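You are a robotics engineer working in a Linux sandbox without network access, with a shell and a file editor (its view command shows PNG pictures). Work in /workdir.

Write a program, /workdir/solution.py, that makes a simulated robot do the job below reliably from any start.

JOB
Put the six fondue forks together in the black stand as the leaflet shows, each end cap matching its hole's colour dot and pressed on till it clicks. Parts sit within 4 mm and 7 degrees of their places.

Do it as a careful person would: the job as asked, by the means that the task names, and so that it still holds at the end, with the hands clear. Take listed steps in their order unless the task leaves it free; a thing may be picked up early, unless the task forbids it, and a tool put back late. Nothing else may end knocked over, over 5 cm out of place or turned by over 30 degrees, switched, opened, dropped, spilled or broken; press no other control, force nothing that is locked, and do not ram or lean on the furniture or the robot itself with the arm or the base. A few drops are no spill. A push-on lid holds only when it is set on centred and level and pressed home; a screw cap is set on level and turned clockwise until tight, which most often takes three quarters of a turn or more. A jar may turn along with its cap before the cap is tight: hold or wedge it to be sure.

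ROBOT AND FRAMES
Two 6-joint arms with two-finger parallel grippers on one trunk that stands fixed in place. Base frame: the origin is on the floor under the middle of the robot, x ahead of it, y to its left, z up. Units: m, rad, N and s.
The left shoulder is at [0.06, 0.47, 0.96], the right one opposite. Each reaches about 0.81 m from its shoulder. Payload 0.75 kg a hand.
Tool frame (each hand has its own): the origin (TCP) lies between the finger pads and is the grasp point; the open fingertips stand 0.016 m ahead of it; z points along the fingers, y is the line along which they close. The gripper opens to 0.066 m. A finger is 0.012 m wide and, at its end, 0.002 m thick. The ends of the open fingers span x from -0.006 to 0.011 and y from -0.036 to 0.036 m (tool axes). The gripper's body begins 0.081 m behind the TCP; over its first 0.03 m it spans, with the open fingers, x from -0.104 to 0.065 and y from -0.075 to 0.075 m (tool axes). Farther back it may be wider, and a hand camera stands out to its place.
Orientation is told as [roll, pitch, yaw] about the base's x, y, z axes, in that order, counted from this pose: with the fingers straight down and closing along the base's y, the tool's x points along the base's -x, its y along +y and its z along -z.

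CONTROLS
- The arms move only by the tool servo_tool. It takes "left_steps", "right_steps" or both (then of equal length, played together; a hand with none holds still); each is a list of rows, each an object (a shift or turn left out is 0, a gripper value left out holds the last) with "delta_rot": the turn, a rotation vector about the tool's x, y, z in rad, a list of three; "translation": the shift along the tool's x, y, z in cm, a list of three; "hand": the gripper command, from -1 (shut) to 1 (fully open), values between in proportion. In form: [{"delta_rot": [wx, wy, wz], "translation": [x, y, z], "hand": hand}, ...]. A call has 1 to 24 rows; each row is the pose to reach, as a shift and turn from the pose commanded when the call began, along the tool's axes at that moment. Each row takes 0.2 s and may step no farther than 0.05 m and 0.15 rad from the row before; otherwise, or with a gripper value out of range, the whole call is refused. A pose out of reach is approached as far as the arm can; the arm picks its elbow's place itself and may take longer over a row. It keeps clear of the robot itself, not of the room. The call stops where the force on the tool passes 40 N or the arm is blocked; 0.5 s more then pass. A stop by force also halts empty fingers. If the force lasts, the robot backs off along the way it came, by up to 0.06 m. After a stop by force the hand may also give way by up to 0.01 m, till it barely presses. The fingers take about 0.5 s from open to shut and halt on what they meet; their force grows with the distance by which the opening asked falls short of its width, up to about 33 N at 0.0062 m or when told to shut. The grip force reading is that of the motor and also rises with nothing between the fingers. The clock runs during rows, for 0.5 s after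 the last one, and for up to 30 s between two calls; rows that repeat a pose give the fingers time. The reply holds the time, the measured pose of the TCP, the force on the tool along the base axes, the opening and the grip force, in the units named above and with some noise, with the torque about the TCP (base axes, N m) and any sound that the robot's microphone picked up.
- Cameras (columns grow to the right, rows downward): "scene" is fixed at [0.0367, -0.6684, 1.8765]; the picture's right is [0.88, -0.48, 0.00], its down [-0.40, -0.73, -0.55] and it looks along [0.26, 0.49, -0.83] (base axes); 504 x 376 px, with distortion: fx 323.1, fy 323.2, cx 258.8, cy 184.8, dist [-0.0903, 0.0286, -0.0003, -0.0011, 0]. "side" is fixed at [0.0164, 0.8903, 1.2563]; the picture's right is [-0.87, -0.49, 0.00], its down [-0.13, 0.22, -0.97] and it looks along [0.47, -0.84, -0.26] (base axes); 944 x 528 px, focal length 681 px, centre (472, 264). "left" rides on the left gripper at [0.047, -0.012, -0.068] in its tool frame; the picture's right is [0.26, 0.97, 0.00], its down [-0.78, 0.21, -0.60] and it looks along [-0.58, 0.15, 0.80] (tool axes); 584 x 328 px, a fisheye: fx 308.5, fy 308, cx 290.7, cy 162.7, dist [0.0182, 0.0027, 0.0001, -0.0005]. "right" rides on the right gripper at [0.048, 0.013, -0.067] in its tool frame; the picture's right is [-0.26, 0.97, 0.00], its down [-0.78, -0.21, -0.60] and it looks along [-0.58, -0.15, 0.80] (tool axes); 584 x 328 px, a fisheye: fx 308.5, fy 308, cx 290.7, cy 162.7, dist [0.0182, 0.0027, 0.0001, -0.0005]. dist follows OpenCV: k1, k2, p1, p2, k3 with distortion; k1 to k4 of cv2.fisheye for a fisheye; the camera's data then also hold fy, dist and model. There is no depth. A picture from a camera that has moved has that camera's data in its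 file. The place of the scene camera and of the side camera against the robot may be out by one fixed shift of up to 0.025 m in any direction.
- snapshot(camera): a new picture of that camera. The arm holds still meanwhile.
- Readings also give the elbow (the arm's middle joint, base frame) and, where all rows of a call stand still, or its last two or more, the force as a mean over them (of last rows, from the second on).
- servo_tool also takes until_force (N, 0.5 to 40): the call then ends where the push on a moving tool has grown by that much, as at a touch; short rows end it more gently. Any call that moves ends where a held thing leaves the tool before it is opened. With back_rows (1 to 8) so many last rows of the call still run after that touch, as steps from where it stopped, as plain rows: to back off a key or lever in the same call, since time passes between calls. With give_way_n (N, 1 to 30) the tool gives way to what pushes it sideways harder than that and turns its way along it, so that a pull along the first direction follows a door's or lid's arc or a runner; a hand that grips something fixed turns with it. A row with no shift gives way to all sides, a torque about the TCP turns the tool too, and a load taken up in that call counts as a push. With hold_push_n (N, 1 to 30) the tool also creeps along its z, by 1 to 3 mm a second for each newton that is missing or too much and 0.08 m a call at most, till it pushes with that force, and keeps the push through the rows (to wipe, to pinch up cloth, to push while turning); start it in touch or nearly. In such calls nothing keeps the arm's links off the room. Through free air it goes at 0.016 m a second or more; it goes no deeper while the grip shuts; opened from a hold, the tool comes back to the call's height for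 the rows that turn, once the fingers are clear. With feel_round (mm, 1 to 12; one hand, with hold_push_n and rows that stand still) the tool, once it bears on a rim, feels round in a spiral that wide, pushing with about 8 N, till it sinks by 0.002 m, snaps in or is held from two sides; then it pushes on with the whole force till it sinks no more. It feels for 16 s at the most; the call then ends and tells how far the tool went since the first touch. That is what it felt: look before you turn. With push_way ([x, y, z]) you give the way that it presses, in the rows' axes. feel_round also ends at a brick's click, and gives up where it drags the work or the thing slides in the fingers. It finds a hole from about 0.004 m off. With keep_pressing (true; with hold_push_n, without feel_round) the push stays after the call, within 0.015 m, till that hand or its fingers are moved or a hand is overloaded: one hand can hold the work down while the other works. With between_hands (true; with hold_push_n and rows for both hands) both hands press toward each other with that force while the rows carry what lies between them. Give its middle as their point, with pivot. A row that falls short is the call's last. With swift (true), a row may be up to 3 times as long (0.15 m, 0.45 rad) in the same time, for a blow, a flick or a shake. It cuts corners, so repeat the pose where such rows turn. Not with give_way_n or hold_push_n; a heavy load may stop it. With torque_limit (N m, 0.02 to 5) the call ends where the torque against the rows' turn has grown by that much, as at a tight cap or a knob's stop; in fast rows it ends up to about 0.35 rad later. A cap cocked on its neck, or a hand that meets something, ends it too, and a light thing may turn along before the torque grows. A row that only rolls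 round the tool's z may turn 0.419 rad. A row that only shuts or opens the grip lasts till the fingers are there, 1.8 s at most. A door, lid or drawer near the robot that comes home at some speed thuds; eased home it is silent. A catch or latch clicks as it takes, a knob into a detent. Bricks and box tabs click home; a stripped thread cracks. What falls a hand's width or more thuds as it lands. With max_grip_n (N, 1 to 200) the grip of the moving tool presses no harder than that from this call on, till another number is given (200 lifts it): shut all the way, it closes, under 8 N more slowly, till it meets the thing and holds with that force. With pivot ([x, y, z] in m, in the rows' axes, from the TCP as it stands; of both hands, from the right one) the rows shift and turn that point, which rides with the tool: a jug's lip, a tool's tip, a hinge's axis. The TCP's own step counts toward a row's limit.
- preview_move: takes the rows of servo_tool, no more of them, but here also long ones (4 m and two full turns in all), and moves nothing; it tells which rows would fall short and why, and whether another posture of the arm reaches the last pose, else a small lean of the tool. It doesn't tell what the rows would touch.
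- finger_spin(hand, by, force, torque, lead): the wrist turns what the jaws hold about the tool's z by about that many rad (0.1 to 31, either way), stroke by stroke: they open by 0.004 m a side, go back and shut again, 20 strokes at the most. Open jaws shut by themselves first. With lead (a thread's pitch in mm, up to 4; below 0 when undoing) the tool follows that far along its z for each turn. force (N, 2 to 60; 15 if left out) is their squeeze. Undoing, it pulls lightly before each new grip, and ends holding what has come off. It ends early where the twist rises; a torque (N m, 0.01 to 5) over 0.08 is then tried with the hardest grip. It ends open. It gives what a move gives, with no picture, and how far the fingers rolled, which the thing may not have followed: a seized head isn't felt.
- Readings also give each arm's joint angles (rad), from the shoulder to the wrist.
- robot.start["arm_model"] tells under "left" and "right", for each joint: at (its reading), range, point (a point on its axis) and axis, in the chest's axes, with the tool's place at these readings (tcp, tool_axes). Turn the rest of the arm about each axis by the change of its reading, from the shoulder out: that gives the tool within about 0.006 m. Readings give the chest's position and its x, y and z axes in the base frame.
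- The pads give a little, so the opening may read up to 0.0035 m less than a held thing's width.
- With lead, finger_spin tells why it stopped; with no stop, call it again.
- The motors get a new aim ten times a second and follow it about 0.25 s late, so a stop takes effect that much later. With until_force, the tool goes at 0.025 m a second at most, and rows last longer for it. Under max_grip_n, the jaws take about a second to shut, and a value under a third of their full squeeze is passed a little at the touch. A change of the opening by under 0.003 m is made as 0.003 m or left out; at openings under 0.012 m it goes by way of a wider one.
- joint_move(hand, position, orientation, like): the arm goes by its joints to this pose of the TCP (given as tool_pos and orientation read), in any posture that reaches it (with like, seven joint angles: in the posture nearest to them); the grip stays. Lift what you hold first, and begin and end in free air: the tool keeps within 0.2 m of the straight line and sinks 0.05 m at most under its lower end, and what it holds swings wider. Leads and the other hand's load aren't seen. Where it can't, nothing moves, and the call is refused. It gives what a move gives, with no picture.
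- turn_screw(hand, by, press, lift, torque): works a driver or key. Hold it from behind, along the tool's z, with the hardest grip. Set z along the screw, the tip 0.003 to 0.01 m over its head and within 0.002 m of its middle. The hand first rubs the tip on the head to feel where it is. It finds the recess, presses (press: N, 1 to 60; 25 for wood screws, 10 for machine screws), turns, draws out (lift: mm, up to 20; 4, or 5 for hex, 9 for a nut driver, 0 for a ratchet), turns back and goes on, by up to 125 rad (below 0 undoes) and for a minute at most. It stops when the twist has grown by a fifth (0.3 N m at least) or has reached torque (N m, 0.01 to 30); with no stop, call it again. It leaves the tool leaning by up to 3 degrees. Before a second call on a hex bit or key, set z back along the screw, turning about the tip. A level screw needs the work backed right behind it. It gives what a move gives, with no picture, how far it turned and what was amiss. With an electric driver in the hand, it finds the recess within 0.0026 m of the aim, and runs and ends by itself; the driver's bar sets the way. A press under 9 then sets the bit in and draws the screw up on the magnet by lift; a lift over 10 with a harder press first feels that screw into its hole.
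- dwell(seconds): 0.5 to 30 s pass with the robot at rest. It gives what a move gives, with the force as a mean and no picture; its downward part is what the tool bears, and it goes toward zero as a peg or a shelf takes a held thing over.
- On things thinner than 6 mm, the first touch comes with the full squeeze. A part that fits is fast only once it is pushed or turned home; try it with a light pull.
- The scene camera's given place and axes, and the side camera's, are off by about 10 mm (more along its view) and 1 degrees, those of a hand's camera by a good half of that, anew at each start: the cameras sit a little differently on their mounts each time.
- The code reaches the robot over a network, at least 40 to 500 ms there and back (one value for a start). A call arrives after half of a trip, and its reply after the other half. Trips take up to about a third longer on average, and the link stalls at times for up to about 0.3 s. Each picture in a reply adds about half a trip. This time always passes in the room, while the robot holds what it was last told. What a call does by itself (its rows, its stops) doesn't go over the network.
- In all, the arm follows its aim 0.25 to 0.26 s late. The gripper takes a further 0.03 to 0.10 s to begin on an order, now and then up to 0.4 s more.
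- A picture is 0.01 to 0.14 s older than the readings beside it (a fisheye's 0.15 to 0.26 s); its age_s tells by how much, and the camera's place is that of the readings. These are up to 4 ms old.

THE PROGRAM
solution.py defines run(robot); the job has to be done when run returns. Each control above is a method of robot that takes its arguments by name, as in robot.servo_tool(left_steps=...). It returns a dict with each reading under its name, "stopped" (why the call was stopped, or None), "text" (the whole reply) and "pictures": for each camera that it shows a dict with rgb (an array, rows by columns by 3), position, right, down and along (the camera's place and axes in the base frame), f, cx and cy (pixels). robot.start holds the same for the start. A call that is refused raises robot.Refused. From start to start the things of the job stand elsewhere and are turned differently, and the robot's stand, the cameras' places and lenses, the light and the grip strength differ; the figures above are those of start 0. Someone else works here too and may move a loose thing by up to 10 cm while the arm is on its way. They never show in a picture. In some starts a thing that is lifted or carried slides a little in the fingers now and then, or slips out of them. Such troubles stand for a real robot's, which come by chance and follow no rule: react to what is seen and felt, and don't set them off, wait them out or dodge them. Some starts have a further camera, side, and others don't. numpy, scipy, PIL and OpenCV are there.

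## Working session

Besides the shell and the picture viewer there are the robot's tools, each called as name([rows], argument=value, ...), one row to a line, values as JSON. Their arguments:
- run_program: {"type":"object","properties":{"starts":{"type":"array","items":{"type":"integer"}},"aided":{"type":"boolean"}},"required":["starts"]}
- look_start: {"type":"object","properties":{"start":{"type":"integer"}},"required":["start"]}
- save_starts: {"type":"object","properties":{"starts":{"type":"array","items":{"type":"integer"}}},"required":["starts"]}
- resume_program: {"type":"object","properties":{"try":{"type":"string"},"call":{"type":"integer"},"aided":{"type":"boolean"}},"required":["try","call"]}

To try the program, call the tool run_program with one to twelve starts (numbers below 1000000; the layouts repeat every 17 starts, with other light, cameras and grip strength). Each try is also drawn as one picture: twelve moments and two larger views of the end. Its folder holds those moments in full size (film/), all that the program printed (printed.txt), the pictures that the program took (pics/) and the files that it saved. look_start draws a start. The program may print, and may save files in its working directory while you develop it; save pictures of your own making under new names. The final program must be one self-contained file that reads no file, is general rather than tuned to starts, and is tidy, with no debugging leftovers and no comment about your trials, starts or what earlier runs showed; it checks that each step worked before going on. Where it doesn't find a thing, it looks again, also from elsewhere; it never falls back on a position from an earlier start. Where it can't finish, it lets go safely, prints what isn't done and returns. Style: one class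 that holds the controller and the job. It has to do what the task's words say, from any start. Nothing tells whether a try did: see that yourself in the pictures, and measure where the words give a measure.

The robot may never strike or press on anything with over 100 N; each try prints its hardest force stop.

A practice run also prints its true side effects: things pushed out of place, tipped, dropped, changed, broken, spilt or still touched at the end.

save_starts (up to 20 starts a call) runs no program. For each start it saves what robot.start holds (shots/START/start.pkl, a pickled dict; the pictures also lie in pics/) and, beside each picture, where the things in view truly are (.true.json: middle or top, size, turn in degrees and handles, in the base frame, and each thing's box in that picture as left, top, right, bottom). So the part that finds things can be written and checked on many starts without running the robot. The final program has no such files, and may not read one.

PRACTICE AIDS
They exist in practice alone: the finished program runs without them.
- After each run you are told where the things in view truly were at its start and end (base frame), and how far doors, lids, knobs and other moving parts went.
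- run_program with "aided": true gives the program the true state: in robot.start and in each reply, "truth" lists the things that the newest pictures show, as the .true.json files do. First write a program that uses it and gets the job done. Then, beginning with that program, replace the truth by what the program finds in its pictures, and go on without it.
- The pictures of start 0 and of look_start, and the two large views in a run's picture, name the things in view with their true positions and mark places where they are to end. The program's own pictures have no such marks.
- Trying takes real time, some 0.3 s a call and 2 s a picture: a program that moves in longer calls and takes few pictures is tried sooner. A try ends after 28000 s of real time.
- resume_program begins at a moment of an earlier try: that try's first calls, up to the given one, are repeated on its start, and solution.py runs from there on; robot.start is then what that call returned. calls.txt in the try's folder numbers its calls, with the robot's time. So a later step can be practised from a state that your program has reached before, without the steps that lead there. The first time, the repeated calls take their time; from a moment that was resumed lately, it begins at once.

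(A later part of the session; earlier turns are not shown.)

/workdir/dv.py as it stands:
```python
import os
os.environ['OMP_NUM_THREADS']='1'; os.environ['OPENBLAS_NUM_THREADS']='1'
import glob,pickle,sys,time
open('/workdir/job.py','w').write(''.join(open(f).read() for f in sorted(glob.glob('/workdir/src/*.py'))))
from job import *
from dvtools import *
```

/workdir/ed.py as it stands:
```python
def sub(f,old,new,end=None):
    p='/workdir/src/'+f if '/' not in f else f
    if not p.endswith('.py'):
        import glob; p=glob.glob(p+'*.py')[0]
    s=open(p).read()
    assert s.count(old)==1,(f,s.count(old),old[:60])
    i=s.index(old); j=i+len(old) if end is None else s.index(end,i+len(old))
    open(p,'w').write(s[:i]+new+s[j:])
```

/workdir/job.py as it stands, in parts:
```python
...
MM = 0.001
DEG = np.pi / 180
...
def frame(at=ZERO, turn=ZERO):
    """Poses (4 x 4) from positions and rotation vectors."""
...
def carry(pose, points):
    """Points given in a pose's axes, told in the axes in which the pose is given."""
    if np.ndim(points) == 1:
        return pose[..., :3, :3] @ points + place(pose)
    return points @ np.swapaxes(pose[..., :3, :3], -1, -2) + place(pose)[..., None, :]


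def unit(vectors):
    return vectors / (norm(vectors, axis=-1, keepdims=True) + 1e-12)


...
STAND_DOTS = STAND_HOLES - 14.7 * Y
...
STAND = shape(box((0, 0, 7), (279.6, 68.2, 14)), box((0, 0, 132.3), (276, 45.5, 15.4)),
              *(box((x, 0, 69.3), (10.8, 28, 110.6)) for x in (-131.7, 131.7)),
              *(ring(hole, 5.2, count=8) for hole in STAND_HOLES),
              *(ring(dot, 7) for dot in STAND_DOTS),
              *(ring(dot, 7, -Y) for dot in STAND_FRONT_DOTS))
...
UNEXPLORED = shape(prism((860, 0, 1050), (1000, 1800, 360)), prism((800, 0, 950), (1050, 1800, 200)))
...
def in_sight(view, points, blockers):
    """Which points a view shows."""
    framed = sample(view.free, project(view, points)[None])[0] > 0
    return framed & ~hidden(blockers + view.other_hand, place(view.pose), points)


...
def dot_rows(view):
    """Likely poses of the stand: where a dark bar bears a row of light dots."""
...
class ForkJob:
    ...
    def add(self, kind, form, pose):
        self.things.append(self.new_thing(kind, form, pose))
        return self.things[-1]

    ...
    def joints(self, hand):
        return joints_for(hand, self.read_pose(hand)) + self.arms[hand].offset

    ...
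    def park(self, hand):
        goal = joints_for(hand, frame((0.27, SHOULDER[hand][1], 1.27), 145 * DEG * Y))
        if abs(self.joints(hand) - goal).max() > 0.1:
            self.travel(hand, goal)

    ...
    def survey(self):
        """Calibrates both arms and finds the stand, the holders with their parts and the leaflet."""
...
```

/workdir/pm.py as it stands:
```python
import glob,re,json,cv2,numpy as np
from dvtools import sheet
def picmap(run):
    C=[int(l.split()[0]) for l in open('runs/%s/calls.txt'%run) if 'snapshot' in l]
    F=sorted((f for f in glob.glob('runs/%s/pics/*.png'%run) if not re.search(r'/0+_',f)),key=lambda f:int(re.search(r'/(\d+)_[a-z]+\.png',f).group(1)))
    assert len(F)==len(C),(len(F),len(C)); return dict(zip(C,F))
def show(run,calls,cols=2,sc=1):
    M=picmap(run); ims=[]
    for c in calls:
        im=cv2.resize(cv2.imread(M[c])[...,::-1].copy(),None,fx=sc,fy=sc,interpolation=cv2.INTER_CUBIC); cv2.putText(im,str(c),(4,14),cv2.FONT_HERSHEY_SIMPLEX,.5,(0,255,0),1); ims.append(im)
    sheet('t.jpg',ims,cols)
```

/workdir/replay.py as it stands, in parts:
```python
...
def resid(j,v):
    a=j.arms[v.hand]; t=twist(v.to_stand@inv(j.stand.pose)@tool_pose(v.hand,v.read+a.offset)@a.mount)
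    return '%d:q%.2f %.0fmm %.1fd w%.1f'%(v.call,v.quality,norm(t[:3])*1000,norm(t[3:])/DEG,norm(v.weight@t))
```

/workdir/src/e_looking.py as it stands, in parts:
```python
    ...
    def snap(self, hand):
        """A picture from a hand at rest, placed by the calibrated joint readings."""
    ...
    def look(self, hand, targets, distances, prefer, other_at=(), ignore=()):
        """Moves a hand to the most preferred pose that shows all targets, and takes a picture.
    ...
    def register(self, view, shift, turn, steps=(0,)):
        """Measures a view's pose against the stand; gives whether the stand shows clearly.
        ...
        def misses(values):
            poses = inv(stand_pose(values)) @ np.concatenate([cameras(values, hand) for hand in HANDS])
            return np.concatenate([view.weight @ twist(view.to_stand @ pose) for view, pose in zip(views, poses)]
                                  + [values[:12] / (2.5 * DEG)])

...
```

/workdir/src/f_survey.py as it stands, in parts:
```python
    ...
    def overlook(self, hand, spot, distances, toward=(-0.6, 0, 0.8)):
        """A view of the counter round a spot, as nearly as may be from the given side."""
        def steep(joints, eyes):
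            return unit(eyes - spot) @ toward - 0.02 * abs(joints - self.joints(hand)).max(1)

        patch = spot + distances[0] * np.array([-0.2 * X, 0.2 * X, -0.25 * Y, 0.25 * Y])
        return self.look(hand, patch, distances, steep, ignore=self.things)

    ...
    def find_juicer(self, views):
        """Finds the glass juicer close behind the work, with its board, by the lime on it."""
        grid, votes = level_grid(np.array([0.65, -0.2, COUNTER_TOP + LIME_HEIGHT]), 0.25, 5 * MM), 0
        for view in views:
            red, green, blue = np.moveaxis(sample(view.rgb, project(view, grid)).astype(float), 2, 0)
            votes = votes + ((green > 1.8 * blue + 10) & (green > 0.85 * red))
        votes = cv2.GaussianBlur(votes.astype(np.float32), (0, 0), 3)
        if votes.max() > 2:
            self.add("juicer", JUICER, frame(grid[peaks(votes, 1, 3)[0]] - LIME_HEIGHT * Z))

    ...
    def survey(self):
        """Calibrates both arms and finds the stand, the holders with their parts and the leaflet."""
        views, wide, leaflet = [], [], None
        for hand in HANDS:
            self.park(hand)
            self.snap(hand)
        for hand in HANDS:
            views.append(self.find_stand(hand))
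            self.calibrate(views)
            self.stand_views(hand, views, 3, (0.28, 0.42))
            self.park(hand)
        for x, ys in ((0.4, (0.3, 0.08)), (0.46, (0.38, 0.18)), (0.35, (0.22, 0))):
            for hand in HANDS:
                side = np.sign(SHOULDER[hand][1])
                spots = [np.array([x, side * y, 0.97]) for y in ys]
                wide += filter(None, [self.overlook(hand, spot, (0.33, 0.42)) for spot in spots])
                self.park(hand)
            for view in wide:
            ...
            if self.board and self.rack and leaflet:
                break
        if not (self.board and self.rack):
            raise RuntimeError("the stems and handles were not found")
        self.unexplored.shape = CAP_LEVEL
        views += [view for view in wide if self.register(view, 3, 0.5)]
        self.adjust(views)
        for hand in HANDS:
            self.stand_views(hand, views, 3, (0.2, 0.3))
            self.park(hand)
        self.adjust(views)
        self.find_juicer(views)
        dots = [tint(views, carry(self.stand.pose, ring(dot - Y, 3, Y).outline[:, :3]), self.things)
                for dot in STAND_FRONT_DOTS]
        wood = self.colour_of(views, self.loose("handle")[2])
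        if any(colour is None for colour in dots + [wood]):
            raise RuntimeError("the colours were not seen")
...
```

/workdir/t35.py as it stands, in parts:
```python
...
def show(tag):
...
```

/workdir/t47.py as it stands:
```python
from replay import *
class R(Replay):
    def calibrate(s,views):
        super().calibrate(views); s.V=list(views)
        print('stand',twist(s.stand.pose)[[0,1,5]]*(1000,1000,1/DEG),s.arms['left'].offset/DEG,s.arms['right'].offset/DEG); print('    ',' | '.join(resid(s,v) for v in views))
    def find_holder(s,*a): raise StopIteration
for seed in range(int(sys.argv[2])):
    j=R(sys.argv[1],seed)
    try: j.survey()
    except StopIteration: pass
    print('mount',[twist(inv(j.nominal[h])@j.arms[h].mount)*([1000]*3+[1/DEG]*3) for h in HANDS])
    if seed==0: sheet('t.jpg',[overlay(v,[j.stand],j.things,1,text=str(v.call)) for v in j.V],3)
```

```bash
cd /workdir && cat > e4.py <<'EOF'
from ed import sub
sub('e_', '''        for view in views:
            view.pose = self.stand.pose @ inv(view.to_stand)

    def find_stand''', '''        for view, miss in zip(views, misses(values).reshape(-1, 6)):
            view.pose, view.agrees = self.stand.pose @ inv(view.to_stand), norm(miss) < 14

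    def match_stand(self, view):
        """Puts the stand where a view shows it; gives whether it does show."""
        known, guess, tries = self.stand.pose, view.pose, []
        for self.stand.pose in dot_rows(view):
            self.register(view, 12, 2, (-1, 0, 1))
            tries.append((view.quality, guess @ view.to_stand))
            view.pose = guess
        self.stand.pose = max(tries, key=lambda pair: pair[0])[1]
        shown = self.register(view, 6, 1.5, range(-4, 5))
        view.pose, self.stand.pose = guess, guess @ view.to_stand if shown else known
        return shown

    def find_stand(self, hand):
        """Looks over the counter from above till all of the stand shows clearly; gives that view."""
        spots = [np.array([0.5, y, 1.02]) for y in (0.03, 0.18, -0.12, 0.33, -0.27)]
        if self.stand:
            spots.insert(0, carry(self.stand.pose, 0.12 * Z))
        else:
            self.stand = self.add("stand", STAND, frame())
        for spot in spots:
            for _ in range(2):
                view = self.overlook(hand, spot, (0.3, 0.42))
                if not (view and self.match_stand(view)):
                    break
                dots = carry(self.stand.pose, STAND_DOTS * MM)
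                if view.quality > 0.45 and in_sight(view, dots, []).sum() > 4:
                    return view
                spot = dots.mean(0)
        raise RuntimeError("the stand was not found")

    def stand_views(self, hand, views, distances):
        """Adds three views of the stand from postures unlike the earlier ones, calibrating with
        each, and more while too few of the hand's views agree with one another."""
        def unlike(joints, eyes):
            earlier = np.array([view.read for view in views if view.hand == hand])
            apart = norm((joints[:, None] - earlier) * (2, 2, 1.5, 1, 1, 0.7), axis=2).min(1)
            rays = unit(eyes - targets.mean(0)) @ self.stand.pose[:3, :3]
            return apart - 5 * np.maximum(0, 0.45 + rays[:, 1]) - 5 * np.maximum(0, 0.2 - rays[:, 2])

        def agreeing():
            return sum(view.hand == hand and view.agrees for view in views)

        for turn in range(8):
            targets = carry(self.stand.pose, np.r_[STAND_DOTS[[0, 2, 3, 5]] + 2 * Z, [60 * Z]] * MM)
            view = self.look(hand, targets, distances, unlike)
            if view and self.register(view, *((12, 2.5, (-1, 0, 1)) if agreeing() < 3 else (5, 0.8))):
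                views.append(view)
                self.calibrate(views)
            if turn >= 2 and agreeing() >= 4:
                return
        raise RuntimeError("the views of the stand do not agree")
#END''', end=None) if False else None
p='/workdir/src/e_looking.py'; s=open(p).read()
i=s.index('''        for view in views:
            view.pose = self.stand.pose @ inv(view.to_stand)''')
src=open('/workdir/e4.py').read()
new=src[src.index("'''        for view, miss in zip")+3:src.index('#END')]
open(p,'w').write(s[:i]+new+'\n')
sub('f_','self.stand_views(hand, views, 3, (0.28, 0.42))','self.stand_views(hand, views, (0.28, 0.42))')
sub('f_','self.stand_views(hand, views, 3, (0.2, 0.3))','self.stand_views(hand, views, (0.2, 0.3))')
sub('f_','''            self.park(hand)
            self.snap(hand)
''','''            self.park(hand)
            self.snap(hand)
        del self.things[2:]
        self.stand = self.board = self.rack = None
        self.unexplored.shape = UNEXPLORED
''')
EOF
python3 e4.py && diff src/e_looking.py keep/src_v039/e_looking.py | tail -20; tail -c 300 keep/src_v039/e_looking.py | cat -A | tail -3; head -2 src/f_survey.py; time python3 t47.py 041_start140 2
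```

```text
<         each, and more while too few of the hand's views agree with one another."""
---
>     def stand_views(self, hand, views, count, distances):
>         """Adds views of the stand from postures unlike the earlier ones, calibrating with each."""
167,170c156
<         def agreeing():
<             return sum(view.hand == hand and view.agrees for view in views)
< 
<         for turn in range(8):
---
>         for _ in range(count):
173c159,160
<             if view and self.register(view, *((12, 2.5, (-1, 0, 1)) if agreeing() < 3 else (5, 0.8))):
---
>             rough = sum(earlier.hand == hand for earlier in views) < 3
>             if view and self.register(view, *((12, 2.5, (-1, 0, 1)) if rough else (5, 0.8))):
176,178d162
<             if turn >= 2 and agreeing() >= 4:
<                 return
<         raise RuntimeError("the views of the stand do not agree")
                views.append(view)$
                self.calibrate(views)$
$
    # ------------------------------------------------------------ finding things

stand [496.08 166.75 -90.92] [ 0.   -0.82  1.33 -1.09 -1.32 -1.6 ] [-0.  0. -0.  0. -0. -0.]
     14:q0.59 0mm 0.0d w0.2
stand [498.85 168.05 -90.35] [-0.    0.37 -0.25 -2.64 -0.15 -0.88] [-0. -0. -0. -0. -0.  0.]
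     14:q0.59 5mm 1.0d w4.8 | 18:q0.54 6mm 1.1d w7.7
stand [497.97 167.79 -90.52] [-0.    0.07 -0.   -2.64 -0.32 -0.81] [-0. -0.  0.  0.  0. -0.]
     14:q0.59 5mm 0.9d w4.4 | 18:q0.54 5mm 1.1d w8.6 | 21:q0.69 1mm 0.2d w2.4
stand [497.49 168.16 -90.29] [-0.   -0.17  0.17 -2.57 -0.36 -0.9 ] [0. 0. 0. 0. 0. 0.]
     14:q0.59 4mm 0.8d w4.2 | 18:q0.54 5mm 1.1d w9.2 | 21:q0.69 1mm 0.3d w2.9 | 42:q0.67 4mm 0.6d w3.9
stand [503.42 176.94 -89.15] [ 1.14 -0.17  0.17 -2.57 -0.36 -0.9 ] [ 0.15 -0.06 -0.4   0.17 -1.32  0.57]
     14:q0.59 5mm 0.8d w4.2 | 18:q0.54 5mm 1.1d w9.2 | 21:q0.69 1mm 0.3d w2.9 | 42:q0.67 4mm 0.6d w3.9 | 25:q0.65 0mm 0.0d w0.1
stand [502.79 176.02 -89.32] [ 1.02 -0.18  0.18 -2.56 -0.36 -0.88] [ 0.7  -0.36  0.09 -0.53 -1.4   1.17]
     14:q0.59 4mm 0.8d w4.1 | 18:q0.54 5mm 1.1d w9.3 | 21:q0.69 1mm 0.2d w2.7 | 42:q0.67 4mm 0.6d w4.0 | 25:q0.65 2mm 0.2d w1.6 | 28:q0.47 6mm 0.6d w2.8
stand [504.32 178.38 -89.04] [ 1.32 -0.18  0.19 -2.56 -0.36 -0.87] [ 0.57 -0.16 -0.1  -0.39 -1.61  0.78]
     14:q0.59 4mm 0.8d w4.1 | 18:q0.54 5mm 1.1d w9.3 | 21:q0.69 1mm 0.2d w2.7 | 42:q0.67 4mm 0.6d w4.0 | 25:q0.65 3mm 0.4d w2.9 | 28:q0.47 4mm 0.4d w2.3 | 33:q0.65 9mm 1.0d w2.1
stand [504.09 178.06 -89.11] [ 1.28 -0.19  0.19 -2.56 -0.36 -0.85] [ 0.58 -0.21 -0.06 -0.38 -1.62  0.8 ]
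     14:q0.59 4mm 0.8d w4.1 | 18:q0.54 5mm 1.1d w9.4 | 21:q0.69 1mm 0.2d w2.6 | 42:q0.67 4mm 0.6d w4.0 | 25:q0.65 3mm 0.4d w2.9 | 28:q0.47 5mm 0.4d w2.4 | 33:q0.65 9mm 0.9d w2.2 | 38:q0.52 2mm 0.3d w1.9
mount [array([ 1.07, -0.35,  7.79, -0.09,  0.67, -0.4 ]), array([ 6.66,  3.18,  3.31,  0.13,  0.53, -0.54])]
stand [496.08 166.52 -90.97] [-0.   -0.78  1.28 -1.14 -1.27 -1.63] [-0.  0. -0.  0.  0. -0.]
     14:q0.59 0mm 0.0d w0.1
stand [498.76 167.69 -90.45] [-0.    0.37 -0.25 -2.66 -0.15 -0.91] [ 0. -0.  0.  0.  0. -0.]
     14:q0.59 5mm 1.0d w4.7 | 18:q0.54 6mm 1.1d w7.8
stand [497.93 167.41 -90.6 ] [-0.    0.1  -0.02 -2.65 -0.31 -0.83] [ 0.  0.  0. -0.  0. -0.]
     14:q0.59 5mm 0.9d w4.2 | 18:q0.54 5mm 1.1d w8.7 | 21:q0.69 1mm 0.2d w2.2
stand [497.41 167.85 -90.35] [-0.   -0.14  0.15 -2.56 -0.35 -0.94] [ 0. -0. -0. -0. -0.  0.]
     14:q0.59 4mm 0.7d w4.0 | 18:q0.54 5mm 1.2d w9.5 | 21:q0.69 1mm 0.3d w2.8 | 42:q0.67 4mm 0.6d w4.2
stand [503.54 176.91 -89.17] [ 1.18 -0.14  0.15 -2.56 -0.35 -0.94] [ 0.15 -0.06 -0.39  0.19 -1.32  0.59]
     14:q0.59 4mm 0.7d w4.0 | 18:q0.54 5mm 1.2d w9.5 | 21:q0.69 1mm 0.3d w2.8 | 42:q0.67 4mm 0.6d w4.2 | 25:q0.65 0mm 0.0d w0.1
stand [503.1  176.27 -89.31] [ 1.09 -0.15  0.16 -2.55 -0.35 -0.92] [ 0.69 -0.29  0.01 -0.51 -1.4   1.15]
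     14:q0.59 4mm 0.7d w4.0 | 18:q0.54 5mm 1.2d w9.6 | 21:q0.69 1mm 0.2d w2.6 | 42:q0.67 4mm 0.6d w4.3 | 25:q0.65 2mm 0.3d w1.7 | 28:q0.47 7mm 0.7d w3.0
stand [504.56 178.5  -89.03] [ 1.38 -0.15  0.16 -2.55 -0.35 -0.91] [ 0.56 -0.12 -0.14 -0.39 -1.61  0.77]
     14:q0.59 4mm 0.7d w3.9 | 18:q0.54 5mm 1.2d w9.6 | 21:q0.69 1mm 0.2d w2.6 | 42:q0.67 4mm 0.6d w4.3 | 25:q0.65 3mm 0.4d w3.1 | 28:q0.47 5mm 0.5d w2.5 | 33:q0.66 11mm 1.2d w2.4
stand [504.29 178.11 -89.12] [ 1.33 -0.16  0.17 -2.55 -0.35 -0.9 ] [ 0.58 -0.19 -0.08 -0.38 -1.62  0.8 ]
     14:q0.59 4mm 0.7d w3.9 | 18:q0.54 5mm 1.2d w9.6 | 21:q0.69 1mm 0.2d w2.5 | 42:q0.67 4mm 0.6d w4.3 | 25:q0.65 3mm 0.4d w3.0 | 28:q0.47 6mm 0.6d w2.6 | 33:q0.66 10mm 1.1d w2.4 | 38:q0.52 2mm 0.3d w1.9
mount [array([ 1.22, -0.31,  7.78, -0.05,  0.58, -0.38]), array([ 6.66,  3.15,  3.32,  0.11,  0.53, -0.54])]
real	0m15.735s
user	0m14.583s
sys	0m1.123s
```

```bash
cd /workdir && python3 - <<'EOF'
from ed import sub
sub('f_','''            self.park(hand)
            self.snap(hand)
        del''','''            self.park(hand)
            self.arms[hand].offset = np.zeros(6)
            self.snap(hand)
        del''')
EOF
python3 -c "import dv"; ls runs | tail -30; ls shots | tr '\n' ' '
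```

```text
031_start108
032_start114
033_start114
034_start114
035_start118
035_start119
035_start120
035_start121
035_start122
035_start123
036_start116
037_start116
038_start116
039_start124
039_start125
039_start126
039_start127
039_start128
039_start129
040_start130
040_start131
040_start132
040_start133
040_start134
040_start135
041_start136
041_start137
041_start138
041_start139
041_start140
0 1 10 11 12 123 124 125 126 127 128 129 13 130 131 132 133 134 135 136 137 138 139 14 140 15 16 2 3 4 5 6 7 8 9 
```

save_starts(starts=[121,122,123,124,125,126,127,128,129,130,131,132,133,134,135,136,137,138,139,140])

```text
shots/121: start.pkl, pics/000_scene.true.json, pics/000_right.true.json, pics/000_left.true.json, pics/000_side.true.json
shots/122: start.pkl, pics/000_scene.true.json, pics/000_right.true.json, pics/000_left.true.json, pics/000_side.true.json
shots/123: start.pkl, pics/000_scene.true.json, pics/000_right.true.json, pics/000_left.true.json, pics/000_side.true.json
shots/124: start.pkl, pics/000_scene.true.json, pics/000_right.true.json, pics/000_left.true.json, pics/000_side.true.json
shots/125: start.pkl, pics/000_scene.true.json, pics/000_right.true.json, pics/000_left.true.json, pics/000_side.true.json
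shots/126: start.pkl, pics/000_scene.true.json, pics/000_right.true.json, pics/000_left.true.json, pics/000_side.true.json
shots/127: start.pkl, pics/000_scene.true.json, pics/000_right.true.json, pics/000_left.true.json, pics/000_side.true.json
shots/128: start.pkl, pics/000_scene.true.json, pics/000_right.true.json, pics/000_left.true.json, pics/000_side.true.json
shots/129: start.pkl, pics/000_scene.true.json, pics/000_right.true.json, pics/000_left.true.json, pics/000_side.true.json
shots/130: start.pkl, pics/000_scene.true.json, pics/000_right.true.json, pics/000_left.true.json, pics/000_side.true.json
shots/131: start.pkl, pics/000_scene.true.json, pics/000_right.true.json, pics/000_left.true.json, pics/000_side.true.json
shots/132: start.pkl, pics/000_scene.true.json, pics/000_right.true.json, pics/000_left.true.json, pics/000_side.true.json
shots/133: start.pkl, pics/000_scene.true.json, pics/000_right.true.json, pics/000_left.true.json, pics/000_side.true.json
shots/134: start.pkl, pics/000_scene.true.json, pics/000_right.true.json, pics/000_left.true.json, pics/000_side.true.json
shots/135: start.pkl, pics/000_scene.true.json, pics/000_right.true.json, pics/000_left.true.json, pics/000_side.true.json
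shots/136: start.pkl, pics/000_scene.true.json, pics/000_right.true.json, pics/000_left.true.json, pics/000_side.true.json
shots/137: start.pkl, pics/000_scene.true.json, pics/000_right.true.json, pics/000_left.true.json, pics/000_side.true.json
shots/138: start.pkl, pics/000_scene.true.json, pics/000_right.true.json, pics/000_left.true.json, pics/000_side.true.json
shots/139: start.pkl, pics/000_scene.true.json, pics/000_right.true.json, pics/000_left.true.json, pics/000_side.true.json
shots/140: start.pkl, pics/000_scene.true.json, pics/000_right.true.json, pics/000_left.true.json, pics/000_side.true.json
```

```bash
cd /workdir && cat > t49.py <<'EOF'
from replay import *
class R(Replay):
    def calibrate(s,views):
        super().calibrate(views); s.V=list(views)
    def match_stand(s,v):
        r=super().match_stand(v)
        print('  %s%d q%.2f d%d'%(v.hand[0],v.call,v.quality,in_sight(v,carry(s.stand.pose,STAND_DOTS*MM),[]).sum()),end=''); return r
    def find_holder(s,*a): raise StopIteration
for run in sys.argv[1:]:
    run=run.split('/')[-1]; j=R(run); print(run[-3:],end='')
    try: j.survey()
    except StopIteration: pass
    except RuntimeError as e: print(e)
    print('\n    ',' '.join(resid(j,v).split()[0]+'/'+resid(j,v).split()[-1] for v in j.V),'max off %.1f'%(max(abs(a.offset).max() for a in j.arms.values())/DEG),flush=True)
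EOF
(python3 t49.py runs/035* runs/039* > o1.txt 2>&1 &) ; sleep 2; python3 t49.py runs/040* runs/041* > o2.txt 2>&1; sleep 15; cat o1.txt o2.txt
```

```text
118  l11 q0.65 d6  r25 q0.59 d6
     11:q0.65/w3.0 14:q0.47/w2.6 18:q0.50/w1.0 21:q0.60/w3.8 25:q0.59/w1.8 30:q0.52/w3.6 36:q0.50/w3.1 39:q0.45/w2.9 max off 3.4
119  l12 q0.70 d5  r27 q0.65 d6
     12:q0.70/w1.2 16:q0.47/w3.0 19:q0.51/w1.3 22:q0.58/w1.4 27:q0.65/w2.2 32:q0.56/w1.7 37:q0.45/w3.0 40:q0.46/w1.7 max off 2.3
120  l12 q0.68 d5  r27 q0.66 d6
     12:q0.68/w2.0 16:q0.45/w4.7 20:q0.54/w1.9 23:q0.59/w1.5 27:q0.66/w3.1 30:q0.49/w3.2 33:q0.46/w3.1 38:q0.48/w2.2 max off 2.6
121  l11 q0.67 d4  l14 q0.59 d6  r25 q0.61 d6
     14:q0.59/w3.2 18:q0.57/w3.5 21:q0.66/w2.0 38:q0.63/w1.8 25:q0.61/w3.6 28:q0.45/w2.9 31:q0.52/w3.3 34:q0.60/w3.4 max off 2.8
122  l12 q0.69 d6  r25 q0.71 d6
     12:q0.69/w2.7 15:q0.54/w1.7 18:q0.55/w2.8 21:q0.58/w2.7 25:q0.71/w2.9 28:q0.48/w2.0 31:q0.44/w5.2 34:q0.50/w2.2 max off 5.1
123  l11 q0.29 d0  l14 q0.69 d6  r29 q0.64 d6
     14:q0.69/w2.6 17:q0.50/w10.4 21:q0.63/w3.6 24:q0.54/w2.8 29:q0.64/w3.4 32:q0.50/w3.3 35:q0.41/w2.6 38:q0.46/w2.4 max off 2.6
124  l12 q0.64 d6  r30 q0.68 d6
     12:q0.64/w2.7 15:q0.38/w4.6 19:q0.50/w5.5 24:q0.57/w2.4 30:q0.68/w2.1 35:q0.48/w2.6 40:q0.39/w2.9 43:q0.50/w2.5 max off 2.3
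125  l11 q0.66 d4  l14 q0.59 d6  r25 q0.45 d6
     14:q0.59/w6.6 18:q0.58/w2.6 21:q0.61/w2.5 38:q0.66/w1.6 25:q0.45/w21.9 28:q0.46/w2.9 31:q0.55/w2.0 34:q0.61/w1.9 48:q0.51/w4.1 max off 5.6
126  l11 q0.70 d5  r25 q0.68 d6
     11:q0.70/w2.6 14:q0.54/w3.3 18:q0.57/w4.5 21:q0.66/w2.4 25:q0.68/w2.8 28:q0.55/w2.3 31:q0.53/w1.3 36:q0.50/w3.9 max off 1.3
127  l11 q0.66 d3  l14 q0.49 d6  r25 q0.60 d6
     14:q0.49/w5.7 18:q0.55/w3.4 21:q0.57/w2.8 40:q0.66/w3.2 25:q0.60/w1.3 29:q0.48/w5.0 32:q0.45/w2.8 35:q0.58/w1.1 max off 3.1
128  l12 q0.64 d6  r30 q0.64 d6
     12:q0.64/w0.9 15:q0.49/w3.3 19:q0.56/w1.9 24:q0.55/w1.3 30:q0.64/w1.7 33:q0.42/w5.1 36:q0.62/w1.5 39:q0.48/w2.1 max off 1.9
129  l12 q0.70 d5  r27 q0.72 d6
     12:q0.70/w2.0 15:q0.46/w4.4 18:q0.56/w1.6 21:q0.60/w2.3 27:q0.72/w3.4 30:q0.46/w4.9 33:q0.54/w2.6 36:q0.52/w3.5 max off 4.1
130  l11 q0.67 d4  l14 q0.59 d6  r26 q0.62 d6
     14:q0.59/w2.9 18:q0.59/w2.7 22:q0.57/w4.2 40:q0.67/w2.0 26:q0.62/w6.0 29:q0.54/w3.0 32:q0.47/w3.3 35:q0.53/w5.4 max off 6.5
131  l11 q0.61 d3  l14 q0.64 d6  r29 q0.68 d6
     14:q0.64/w2.0 17:q0.43/w5.2 21:q0.58/w3.4 24:q0.51/w3.6 29:q0.68/w1.9 34:q0.54/w3.2 39:q0.50/w1.6 42:q0.49/w2.9 max off 1.4
132  l11 q0.67 d6  r29 q0.69 d6
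     11:q0.67/w1.8 16:q0.61/w3.3 21:q0.54/w2.5 24:q0.55/w3.7 29:q0.69/w2.3 32:q0.45/w4.9 36:q0.54/w3.0 39:q0.52/w1.9 max off 5.3
133  l12 q0.65 d4  l15 q0.22 d6  l19 q0.49 d6  r26 q0.62 d5
     19:q0.49/w1.8 22:q0.56/w1.9 45:q0.55/w1.6 48:q0.60/w2.4 26:q0.62/w3.0 31:q0.54/w10.0 36:q0.55/w2.8 40:q0.54/w3.3 max off 2.6
134  l11 q0.66 d6  r24 q0.68 d6
     11:q0.66/w1.4 14:q0.44/w3.2 17:q0.54/w3.3 20:q0.51/w2.9 24:q0.68/w1.2 27:q0.58/w2.7 32:q0.55/w5.4 37:q0.61/w1.8 max off 1.9
135  l11 q0.64 d6  r25 q0.62 d6
     11:q0.64/w3.1 14:q0.46/w2.0 18:q0.50/w0.5 21:q0.55/w2.1 25:q0.62/w2.5 30:q0.48/w7.8 35:q0.46/w3.6 38:q0.51/w4.8 max off 3.5
136  l12 q0.70 d5  r26 q0.69 d6
     12:q0.70/w1.4 16:q0.47/w2.2 19:q0.50/w2.6 22:q0.60/w2.4 26:q0.69/w3.0 29:q0.52/w1.2 33:q0.55/w2.6 36:q0.50/w4.0 max off 2.3
137  l11 q0.67 d4  l14 q0.25 d6  l18 q0.41 d6  l21 q0.58 d6  r25 q0.68 d6
     21:q0.58/w2.5 43:q0.63/w0.6 46:q0.64/w1.6 59:q0.68/w1.3 25:q0.68/w1.6 30:q0.52/w3.1 35:q0.56/w2.0 38:q0.48/w1.8 max off 2.4
138  l11 q0.65 d5  r24 q0.64 d6
     11:q0.65/w3.1 14:q0.57/w3.6 17:q0.59/w3.4 20:q0.63/w1.7 24:q0.64/w1.3 27:q0.47/w1.6 30:q0.58/w1.9 33:q0.59/w2.8 max off 3.0
139  l12 q0.68 d6  r25 q0.71 d5
     12:q0.68/w1.6 15:q0.54/w3.9 18:q0.47/w3.2 21:q0.57/w3.3 25:q0.71/w2.3 30:q0.49/w6.7 35:q0.37/w2.8 38:q0.54/w1.9 max off 5.2
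140  l11 q0.70 d3  l14 q0.59 d6  r25 q0.65 d6
     14:q0.59/w4.1 18:q0.54/w9.4 21:q0.69/w2.6 42:q0.67/w4.0 25:q0.65/w2.9 28:q0.47/w2.4 33:q0.65/w2.2 38:q0.52/w1.9 max off 2.6
```

```bash
cd /workdir && python3 -c "import dv" && cp job.py solution.py && cp job.py keep/job_v042.py && cp -r src keep/src_v042 && python3 -m pyflakes solution.py 2>/dev/null; sed -n '/def match_stand/,/def overlook/p' solution.py
```

```text
    def match_stand(self, view):
        """Puts the stand where a view shows it; gives whether it does show."""
        known, guess, tries = self.stand.pose, view.pose, []
        for self.stand.pose in dot_rows(view):
            self.register(view, 12, 2, (-1, 0, 1))
            tries.append((view.quality, guess @ view.to_stand))
            view.pose = guess
        self.stand.pose = max(tries, key=lambda pair: pair[0])[1]
        shown = self.register(view, 6, 1.5, range(-4, 5))
        view.pose, self.stand.pose = guess, guess @ view.to_stand if shown else known
        return shown

    def find_stand(self, hand):
        """Looks over the counter from above till all of the stand shows clearly; gives that view."""
        spots = [np.array([0.5, y, 1.02]) for y in (0.03, 0.18, -0.12, 0.33, -0.27)]
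        if self.stand:
            spots.insert(0, carry(self.stand.pose, 0.12 * Z))
        else:
            self.stand = self.add("stand", STAND, frame())
        for spot in spots:
            for _ in range(2):
                view = self.overlook(hand, spot, (0.3, 0.42))
                if not (view and self.match_stand(view)):
                    break
                dots = carry(self.stand.pose, STAND_DOTS * MM)
                if view.quality > 0.45 and in_sight(view, dots, []).sum() > 4:
                    return view
                spot = dots.mean(0)
        raise RuntimeError("the stand was not found")

    def stand_views(self, hand, views, distances):
        """Adds three views of the stand from postures unlike the earlier ones, calibrating with
        each, and more while too few of the hand's views agree with one another."""
        def unlike(joints, eyes):
            earlier = np.array([view.read for view in views if view.hand == hand])
            apart = norm((joints[:, None] - earlier) * (2, 2, 1.5, 1, 1, 0.7), axis=2).min(1)
            rays = unit(eyes - targets.mean(0)) @ self.stand.pose[:3, :3]
            return apart - 5 * np.maximum(0, 0.45 + rays[:, 1]) - 5 * np.maximum(0, 0.2 - rays[:, 2])

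        def agreeing():
            return sum(view.hand == hand and view.agrees for view in views)

        for turn in range(8):
            targets = carry(self.stand.pose, np.r_[STAND_DOTS[[0, 2, 3, 5]] + 2 * Z, [60 * Z]] * MM)
            view = self.look(hand, targets, distances, unlike)
            if view and self.register(view, *((12, 2.5, (-1, 0, 1)) if agreeing() < 3 else (5, 0.8))):
                views.append(view)
                self.calibrate(views)
            if turn >= 2 and agreeing() >= 4:
                return
        raise RuntimeError("the views of the stand do not agree")

    # ------------------------------------------------------------ finding things

    def overlook(self, hand, spot, distances, toward=(-0.6, 0, 0.8)):
```

run_program(starts=[140,141,142,143,144,145])

```text
start 140: the program ran to its end; ended at 1812 s after 758 calls; force stops 0; side effects: none; picture: runs/044_start140/film.png
truly, at the start (base frame, m): fork stand middle [0.503, 0.176, 0.97], turned -89.0 degrees; fork stem middle [0.415, -0.03, 1.023], turned -88.0 degrees; fork handle middle [0.381, 0.284, 0.953], turned -90.0 degrees; fork stem middle [0.457, -0.028, 1.023], turned -88.0 degrees; fork handle middle [0.381, 0.242, 0.953], turned -90.0 degrees; fork stem middle [0.417, -0.07, 1.023], turned -88.0 degrees; fork handle middle [0.38, 0.2, 0.953], turned -90.0 degrees; fork stem middle [0.459, -0.068, 1.023], turned -88.0 degrees; fork handle middle [0.38, 0.158, 0.953], turned -90.0 degrees; fork stem middle [0.418, -0.11, 1.023], turned -88.0 degrees; fork handle middle [0.38, 0.116, 0.953], turned -90.0 degrees; fork stem middle [0.46, -0.108, 1.023], turned -88.0 degrees; fork handle middle [0.38, 0.074, 0.953], turned -90.0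 degrees; end cap middle [0.346, 0.156, 0.92], turned -74.0 degrees; end cap middle [0.333, 0.062, 0.92], turned -52.0 degrees; end cap middle [0.33, 0.381, 0.908], turned 114.0 degrees
truly, at the end (base frame, m): fork stand middle [0.503, 0.176, 0.97], turned -89.0 degrees; fork stem middle [0.505, 0.071, 1.033], turned -77.0 degrees; fork handle middle [0.505, 0.071, 1.093], turned -43.0 degrees; fork stem middle [0.503, 0.156, 1.033], turned -76.0 degrees; fork handle middle [0.504, 0.112, 1.093], turned -37.0 degrees; fork stem middle [0.504, 0.113, 1.033], turned -119.0 degrees; fork handle middle [0.504, 0.156, 1.093], turned -19.0 degrees; fork stem middle [0.502, 0.282, 1.033], turned -61.0 degrees; fork handle middle [0.503, 0.198, 1.093], turned -12.0 degrees; fork stem middle [0.503, 0.24, 1.033], turned -59.0 degrees; fork handle middle [0.503, 0.24, 1.093], turned -5.0 degrees; fork stem middle [0.503, 0.198, 1.033], turned -32.0 degrees; fork handle middle [0.502, 0.282, 1.093], turned -48.0 degrees; end cap middle [0.502, 0.281, 1.143], turned -55.0 degrees; end cap middle [0.503, 0.24, 1.143], turned 38.0 degrees; end cap middle [0.503, 0.198, 1.143], turned -18.0 degrees
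All six forks are together and every cap has clicked.

start 141: the program ran to its end; ended at 1665 s after 809 calls; force stops 0; side effects: none; picture: runs/044_start141/film.png
truly, at the start (base frame, m): fork stand middle [0.514, 0.019, 0.97], turned -94.0 degrees; fork stem middle [0.363, -0.183, 1.023], turned -89.0 degrees; fork handle middle [0.384, 0.108, 0.953], turned -90.0 degrees; fork stem middle [0.405, -0.183, 1.023], turned -89.0 degrees; fork handle middle [0.385, 0.066, 0.953], turned -90.0 degrees; fork stem middle [0.363, -0.223, 1.023], turned -89.0 degrees; fork handle middle [0.385, 0.024, 0.953], turned -90.0 degrees; fork stem middle [0.405, -0.223, 1.023], turned -89.0 degrees; fork handle middle [0.385, -0.018, 0.953], turned -90.0 degrees; fork stem middle [0.363, -0.263, 1.023], turned -89.0 degrees; fork handle middle [0.385, -0.06, 0.953], turned -90.0 degrees; fork stem middle [0.405, -0.263, 1.023], turned -89.0 degrees; fork handle middle [0.386, -0.102, 0.953], turned -90.0 degrees; end cap middle [0.436, 0.0, 0.908], turned -106.0 degrees; end cap middle [0.292, -0.114, 0.908], turned -122.0 degrees; end cap middle [0.342, 0.207, 0.908], turned 106.0 degrees
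truly, at the end (base frame, m): fork stand middle [0.514, 0.019, 0.97], turned -94.0 degrees; fork stem middle [0.522, 0.124, 1.033], turned -31.0 degrees; fork handle middle [0.522, 0.124, 1.093], turned -71.0 degrees; fork stem middle [0.511, -0.044, 1.033], turned -45.0 degrees; fork handle middle [0.513, -0.003, 1.093], turned -88.0 degrees; fork stem middle [0.516, 0.04, 1.033], turned -40.0 degrees; fork handle middle [0.516, 0.04, 1.093], turned -71.0 degrees; fork stem middle [0.508, -0.085, 1.033], turned -59.0 degrees; fork handle middle [0.519, 0.082, 1.093], turned -31.0 degrees; fork stem middle [0.518, 0.082, 1.033], turned -37.0 degrees; fork handle middle [0.511, -0.044, 1.093], turned -56.0 degrees; fork stem middle [0.513, -0.002, 1.033], turned -55.0 degrees; fork handle middle [0.508, -0.085, 1.093], turned -45.0 degrees; end cap middle [0.522, 0.124, 1.143], turned -123.0 degrees; end cap middle [0.518, 0.082, 1.143], turned -102.0 degrees; end cap middle [0.516, 0.04, 1.143], turned 37.0 degrees
All six forks are together and every cap has clicked.

start 142: the program ran to its end; ended at 1932 s after 859 calls; force stops 0; side effects: none; picture: runs/044_start142/film.png
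truly, at the start (base frame, m): fork stand middle [0.574, 0.159, 0.97], turned -91.0 degrees; fork stem middle [0.402, -0.069, 1.023], turned -104.0 degrees; fork handle middle [0.445, 0.281, 0.953], turned -92.0 degrees; fork stem middle [0.443, -0.079, 1.023], turned -104.0 degrees; fork handle middle [0.443, 0.239, 0.953], turned -92.0 degrees; fork stem middle [0.393, -0.108, 1.023], turned -104.0 degrees; fork handle middle [0.442, 0.197, 0.953], turned -92.0 degrees; fork stem middle [0.433, -0.118, 1.023], turned -104.0 degrees; fork handle middle [0.44, 0.155, 0.953], turned -92.0 degrees; fork stem middle [0.383, -0.146, 1.023], turned -104.0 degrees; fork handle middle [0.439, 0.113, 0.953], turned -92.0 degrees; fork stem middle [0.424, -0.157, 1.023], turned -104.0 degrees; fork handle middle [0.438, 0.071, 0.953], turned -92.0 degrees; end cap middle [0.395, 0.157, 0.92], turned -92.0 degrees; end cap middle [0.56, -0.046, 0.908], turned 134.0 degrees; end cap middle [0.362, 0.339, 0.908], turned -44.0 degrees
truly, at the end (base frame, m): fork stand middle [0.574, 0.159, 0.97], turned -91.0 degrees; fork stem middle [0.572, 0.053, 1.033], turned -23.0 degrees; fork handle middle [0.576, 0.222, 1.093], turned -82.0 degrees; fork stem middle [0.576, 0.264, 1.033], turned -25.0 degrees; fork handle middle [0.575, 0.18, 1.093], turned -97.0 degrees; fork stem middle [0.573, 0.095, 1.033], turned -34.0 degrees; fork handle middle [0.574, 0.137, 1.093], turned -89.0 degrees; fork stem middle [0.575, 0.179, 1.033], turned -82.0 degrees; fork handle middle [0.576, 0.263, 1.093], turned -78.0 degrees; fork stem middle [0.574, 0.137, 1.033], turned -83.0 degrees; fork handle middle [0.573, 0.095, 1.093], turned -96.0 degrees; fork stem middle [0.575, 0.222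, 1.033], turned -54.0 degrees; fork handle middle [0.572, 0.054, 1.093], turned -100.0 degrees; end cap middle [0.576, 0.264, 1.143], turned -116.0 degrees; end cap middle [0.575, 0.222, 1.143], turned 151.0 degrees; end cap middle [0.575, 0.179, 1.143], turned -158.0 degrees
All six forks are together and every cap has clicked.

start 143: the program ran to its end; ended at 1984 s after 919 calls; force stops 0; side effects: none; picture: runs/044_start143/film.png
truly, at the start (base frame, m): fork stand middle [0.505, 0.09, 0.97], turned -90.0 degrees; fork stem middle [0.396, -0.125, 1.023], turned -88.0 degrees; fork handle middle [0.38, 0.199, 0.953], turned -88.0 degrees; fork stem middle [0.438, -0.123, 1.023], turned -88.0 degrees; fork handle middle [0.382, 0.157, 0.953], turned -88.0 degrees; fork stem middle [0.397, -0.165, 1.023], turned -88.0 degrees; fork handle middle [0.384, 0.115, 0.953], turned -88.0 degrees; fork stem middle [0.439, -0.163, 1.023], turned -88.0 degrees; fork handle middle [0.386, 0.073, 0.953], turned -88.0 degrees; fork stem middle [0.399, -0.205, 1.023], turned -88.0 degrees; fork handle middle [0.387, 0.031, 0.953], turned -88.0 degrees; fork stem middle [0.441, -0.203, 1.023], turned -88.0 degrees; fork handle middle [0.389, -0.011, 0.953], turned -88.0 degrees; end cap middle [0.34, 0.071, 0.92], turned -88.0 degrees; end cap middle [0.499, -0.088, 0.908], turned 171.0 degrees; end cap middle [0.329, 0.231, 0.908], turned -133.0 degrees
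truly, at the end (base frame, m): fork stand middle [0.505, 0.09, 0.97], turned -90.0 degrees; fork stem middle [0.505, -0.015, 1.033], turned -30.0 degrees; fork handle middle [0.506, 0.027, 1.093], turned -85.0 degrees; fork stem middle [0.505, 0.195, 1.033], turned -34.0 degrees; fork handle middle [0.506, 0.068, 1.093], turned -80.0 degrees; fork stem middle [0.505, 0.111, 1.033], turned -48.0 degrees; fork handle middle [0.505, 0.111, 1.093], turned -78.0 degrees; fork stem middle [0.505, 0.069, 1.033], turned -60.0 degrees; fork handle middle [0.504, 0.196, 1.093], turned -7.0 degrees; fork stem middle [0.505, 0.027, 1.033], turned -51.0 degrees; fork handle middle [0.504, 0.153, 1.093], turned -78.0 degrees; fork stem middle [0.505, 0.153, 1.033], turned -54.0 degrees; fork handle middle [0.506, -0.015, 1.093], turned -39.0 degrees; end cap middle [0.505, 0.195, 1.143], turned -107.0 degrees; end cap middle [0.505, 0.153, 1.143], turned 111.0 degrees; end cap middle [0.505, 0.111, 1.143], turned 4.0 degrees
All six forks are together and every cap has clicked.

start 144: the program ran to its end; ended at 1791 s after 890 calls; force stops 0; side effects: none; picture: runs/044_start144/film.png
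truly, at the start (base frame, m): fork stand middle [0.512, 0.166, 0.97], turned -96.0 degrees; fork stem middle [0.432, -0.065, 1.023], turned -74.0 degrees; fork handle middle [0.397, 0.265, 0.953], turned -90.0 degrees; fork stem middle [0.473, -0.054, 1.023], turned -74.0 degrees; fork handle middle [0.397, 0.223, 0.953], turned -90.0 degrees; fork stem middle [0.443, -0.103, 1.023], turned -74.0 degrees; fork handle middle [0.397, 0.181, 0.953], turned -90.0 degrees; fork stem middle [0.483, -0.092, 1.023], turned -74.0 degrees; fork handle middle [0.397, 0.139, 0.953], turned -90.0 degrees; fork stem middle [0.454, -0.142, 1.023], turned -74.0 degrees; fork handle middle [0.397, 0.097, 0.953], turned -90.0 degrees; fork stem middle [0.494, -0.131, 1.023], turned -74.0 degrees; fork handle middle [0.397, 0.055, 0.953], turned -90.0 degrees; end cap middle [0.435, 0.149, 0.908], turned -125.0 degrees; end cap middle [0.3, 0.073, 0.908], turned 67.0 degrees; end cap middle [0.341, 0.302, 0.908], turned 10.0 degrees
truly, at the end (base frame, m): fork stand middle [0.512, 0.166, 0.97], turned -96.0 degrees; fork stem middle [0.506, 0.103, 1.033], turned -52.0 degrees; fork handle middle [0.502, 0.061, 1.093], turned -96.0 degrees; fork stem middle [0.524, 0.27, 1.033], turned -34.0 degrees; fork handle middle [0.519, 0.228, 1.093], turned -96.0 degrees; fork stem middle [0.519, 0.228, 1.033], turned -46.0 degrees; fork handle middle [0.516, 0.186, 1.093], turned -108.0 degrees; fork stem middle [0.515, 0.187, 1.033], turned -50.0 degrees; fork handle middle [0.511, 0.144, 1.093], turned -103.0 degrees; fork stem middle [0.511, 0.145, 1.033], turned -51.0 degrees; fork handle middle [0.506, 0.103, 1.093], turned -102.0 degrees; fork stem middle [0.502, 0.061, 1.033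], turned -60.0 degrees; fork handle middle [0.524, 0.27, 1.093], turned -85.0 degrees; end cap middle [0.524, 0.27, 1.143], turned -167.0 degrees; end cap middle [0.519, 0.228, 1.143], turned 14.0 degrees; end cap middle [0.515, 0.187, 1.143], turned -121.0 degrees
Trying again: a cap is not where it should be.
All six forks are together and every cap has clicked.

start 145: the program ran to its end; ended at 1724 s after 759 calls; force stops 0; side effects: none; picture: runs/044_start145/film.png
truly, at the start (base frame, m): fork stand middle [0.482, 0.001, 0.97], turned -87.0 degrees; fork stem middle [0.431, -0.254, 1.023], turned -81.0 degrees; fork handle middle [0.397, 0.115, 0.953], turned -90.0 degrees; fork stem middle [0.472, -0.248, 1.023], turned -81.0 degrees; fork handle middle [0.397, 0.073, 0.953], turned -90.0 degrees; fork stem middle [0.437, -0.293, 1.023], turned -81.0 degrees; fork handle middle [0.397, 0.031, 0.953], turned -90.0 degrees; fork stem middle [0.479, -0.287, 1.023], turned -81.0 degrees; fork handle middle [0.397, -0.011, 0.953], turned -90.0 degrees; fork stem middle [0.443, -0.333, 1.023], turned -81.0 degrees; fork handle middle [0.397, -0.053, 0.953], turned -90.0 degrees; fork stem middle [0.485, -0.327, 1.023], turned -81.0 degrees; fork handle middle [0.397, -0.095, 0.953], turned -90.0 degrees; end cap middle [0.351, -0.011, 0.92], turned -90.0 degrees; end cap middle [0.407, -0.153, 0.908], turned 37.0 degrees; end cap middle [0.307, 0.145, 0.908], turned -68.0 degrees
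truly, at the end (base frame, m): fork stand middle [0.482, 0.001, 0.97], turned -87.0 degrees; fork stem middle [0.484, -0.02, 1.033], turned -13.0 degrees; fork handle middle [0.481, 0.022, 1.093], turned -79.0 degrees; fork stem middle [0.478, 0.106, 1.033], turned -2.0 degrees; fork handle middle [0.48, 0.063, 1.093], turned -77.0 degrees; fork stem middle [0.481, 0.022, 1.033], turned -49.0 degrees; fork handle middle [0.478, 0.106, 1.093], turned -80.0 degrees; fork stem middle [0.487, -0.104, 1.033], turned -27.0 degrees; fork handle middle [0.488, -0.104, 1.093], turned -72.0 degrees; fork stem middle [0.48, 0.064, 1.033], turned -40.0 degrees; fork handle middle [0.486, -0.061, 1.093], turned -81.0 degrees; fork stem middle [0.486, -0.061, 1.033], turned -56.0 degrees; fork handle middle [0.484, -0.019, 1.093], turned -70.0 degrees; end cap middle [0.478, 0.106, 1.143], turned -122.0 degrees; end cap middle [0.48, 0.064, 1.143], turned 41.0 degrees; end cap middle [0.481, 0.022, 1.143], turned 164.0 degrees
Trying again: a cap is not where it should be.
All six forks are together and every cap has clicked.
```

```bash
cd /workdir && cat fin.py && python3 fin.py 044_start14{0,1,2,3,4,5}
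```

```text
import sys
from pm import *
ims=[]
for run in sys.argv[1:]:
    M=picmap(run); C=sorted(M); H=[M[c].split('_')[-1][0] for c in C]
    i=max(k for k in range(3,len(C)) if H[k-3]==H[k-2]==H[k-1]!=H[k] and C[k]-C[k-1]==2)
    for c in (C[i-2],C[i-1]):
        im=cv2.imread(M[c])[...,::-1].copy(); cv2.putText(im,run[-3:]+' '+str(c),(4,14),cv2.FONT_HERSHEY_SIMPLEX,.5,(0,255,0),1); ims.append(im)
    im=cv2.imread(sorted(glob.glob('runs/%s/film/*.png'%run))[-1])[...,::-1]; h,w=im.shape[:2]
    im=im[int(.2*h):int(.8*h),int(.25*w):int(.85*w)]; ims.append(cv2.resize(im,None,fx=328/im.shape[0],fy=328/im.shape[0],interpolation=cv2.INTER_CUBIC))
sheet('t.jpg',ims,3)
```

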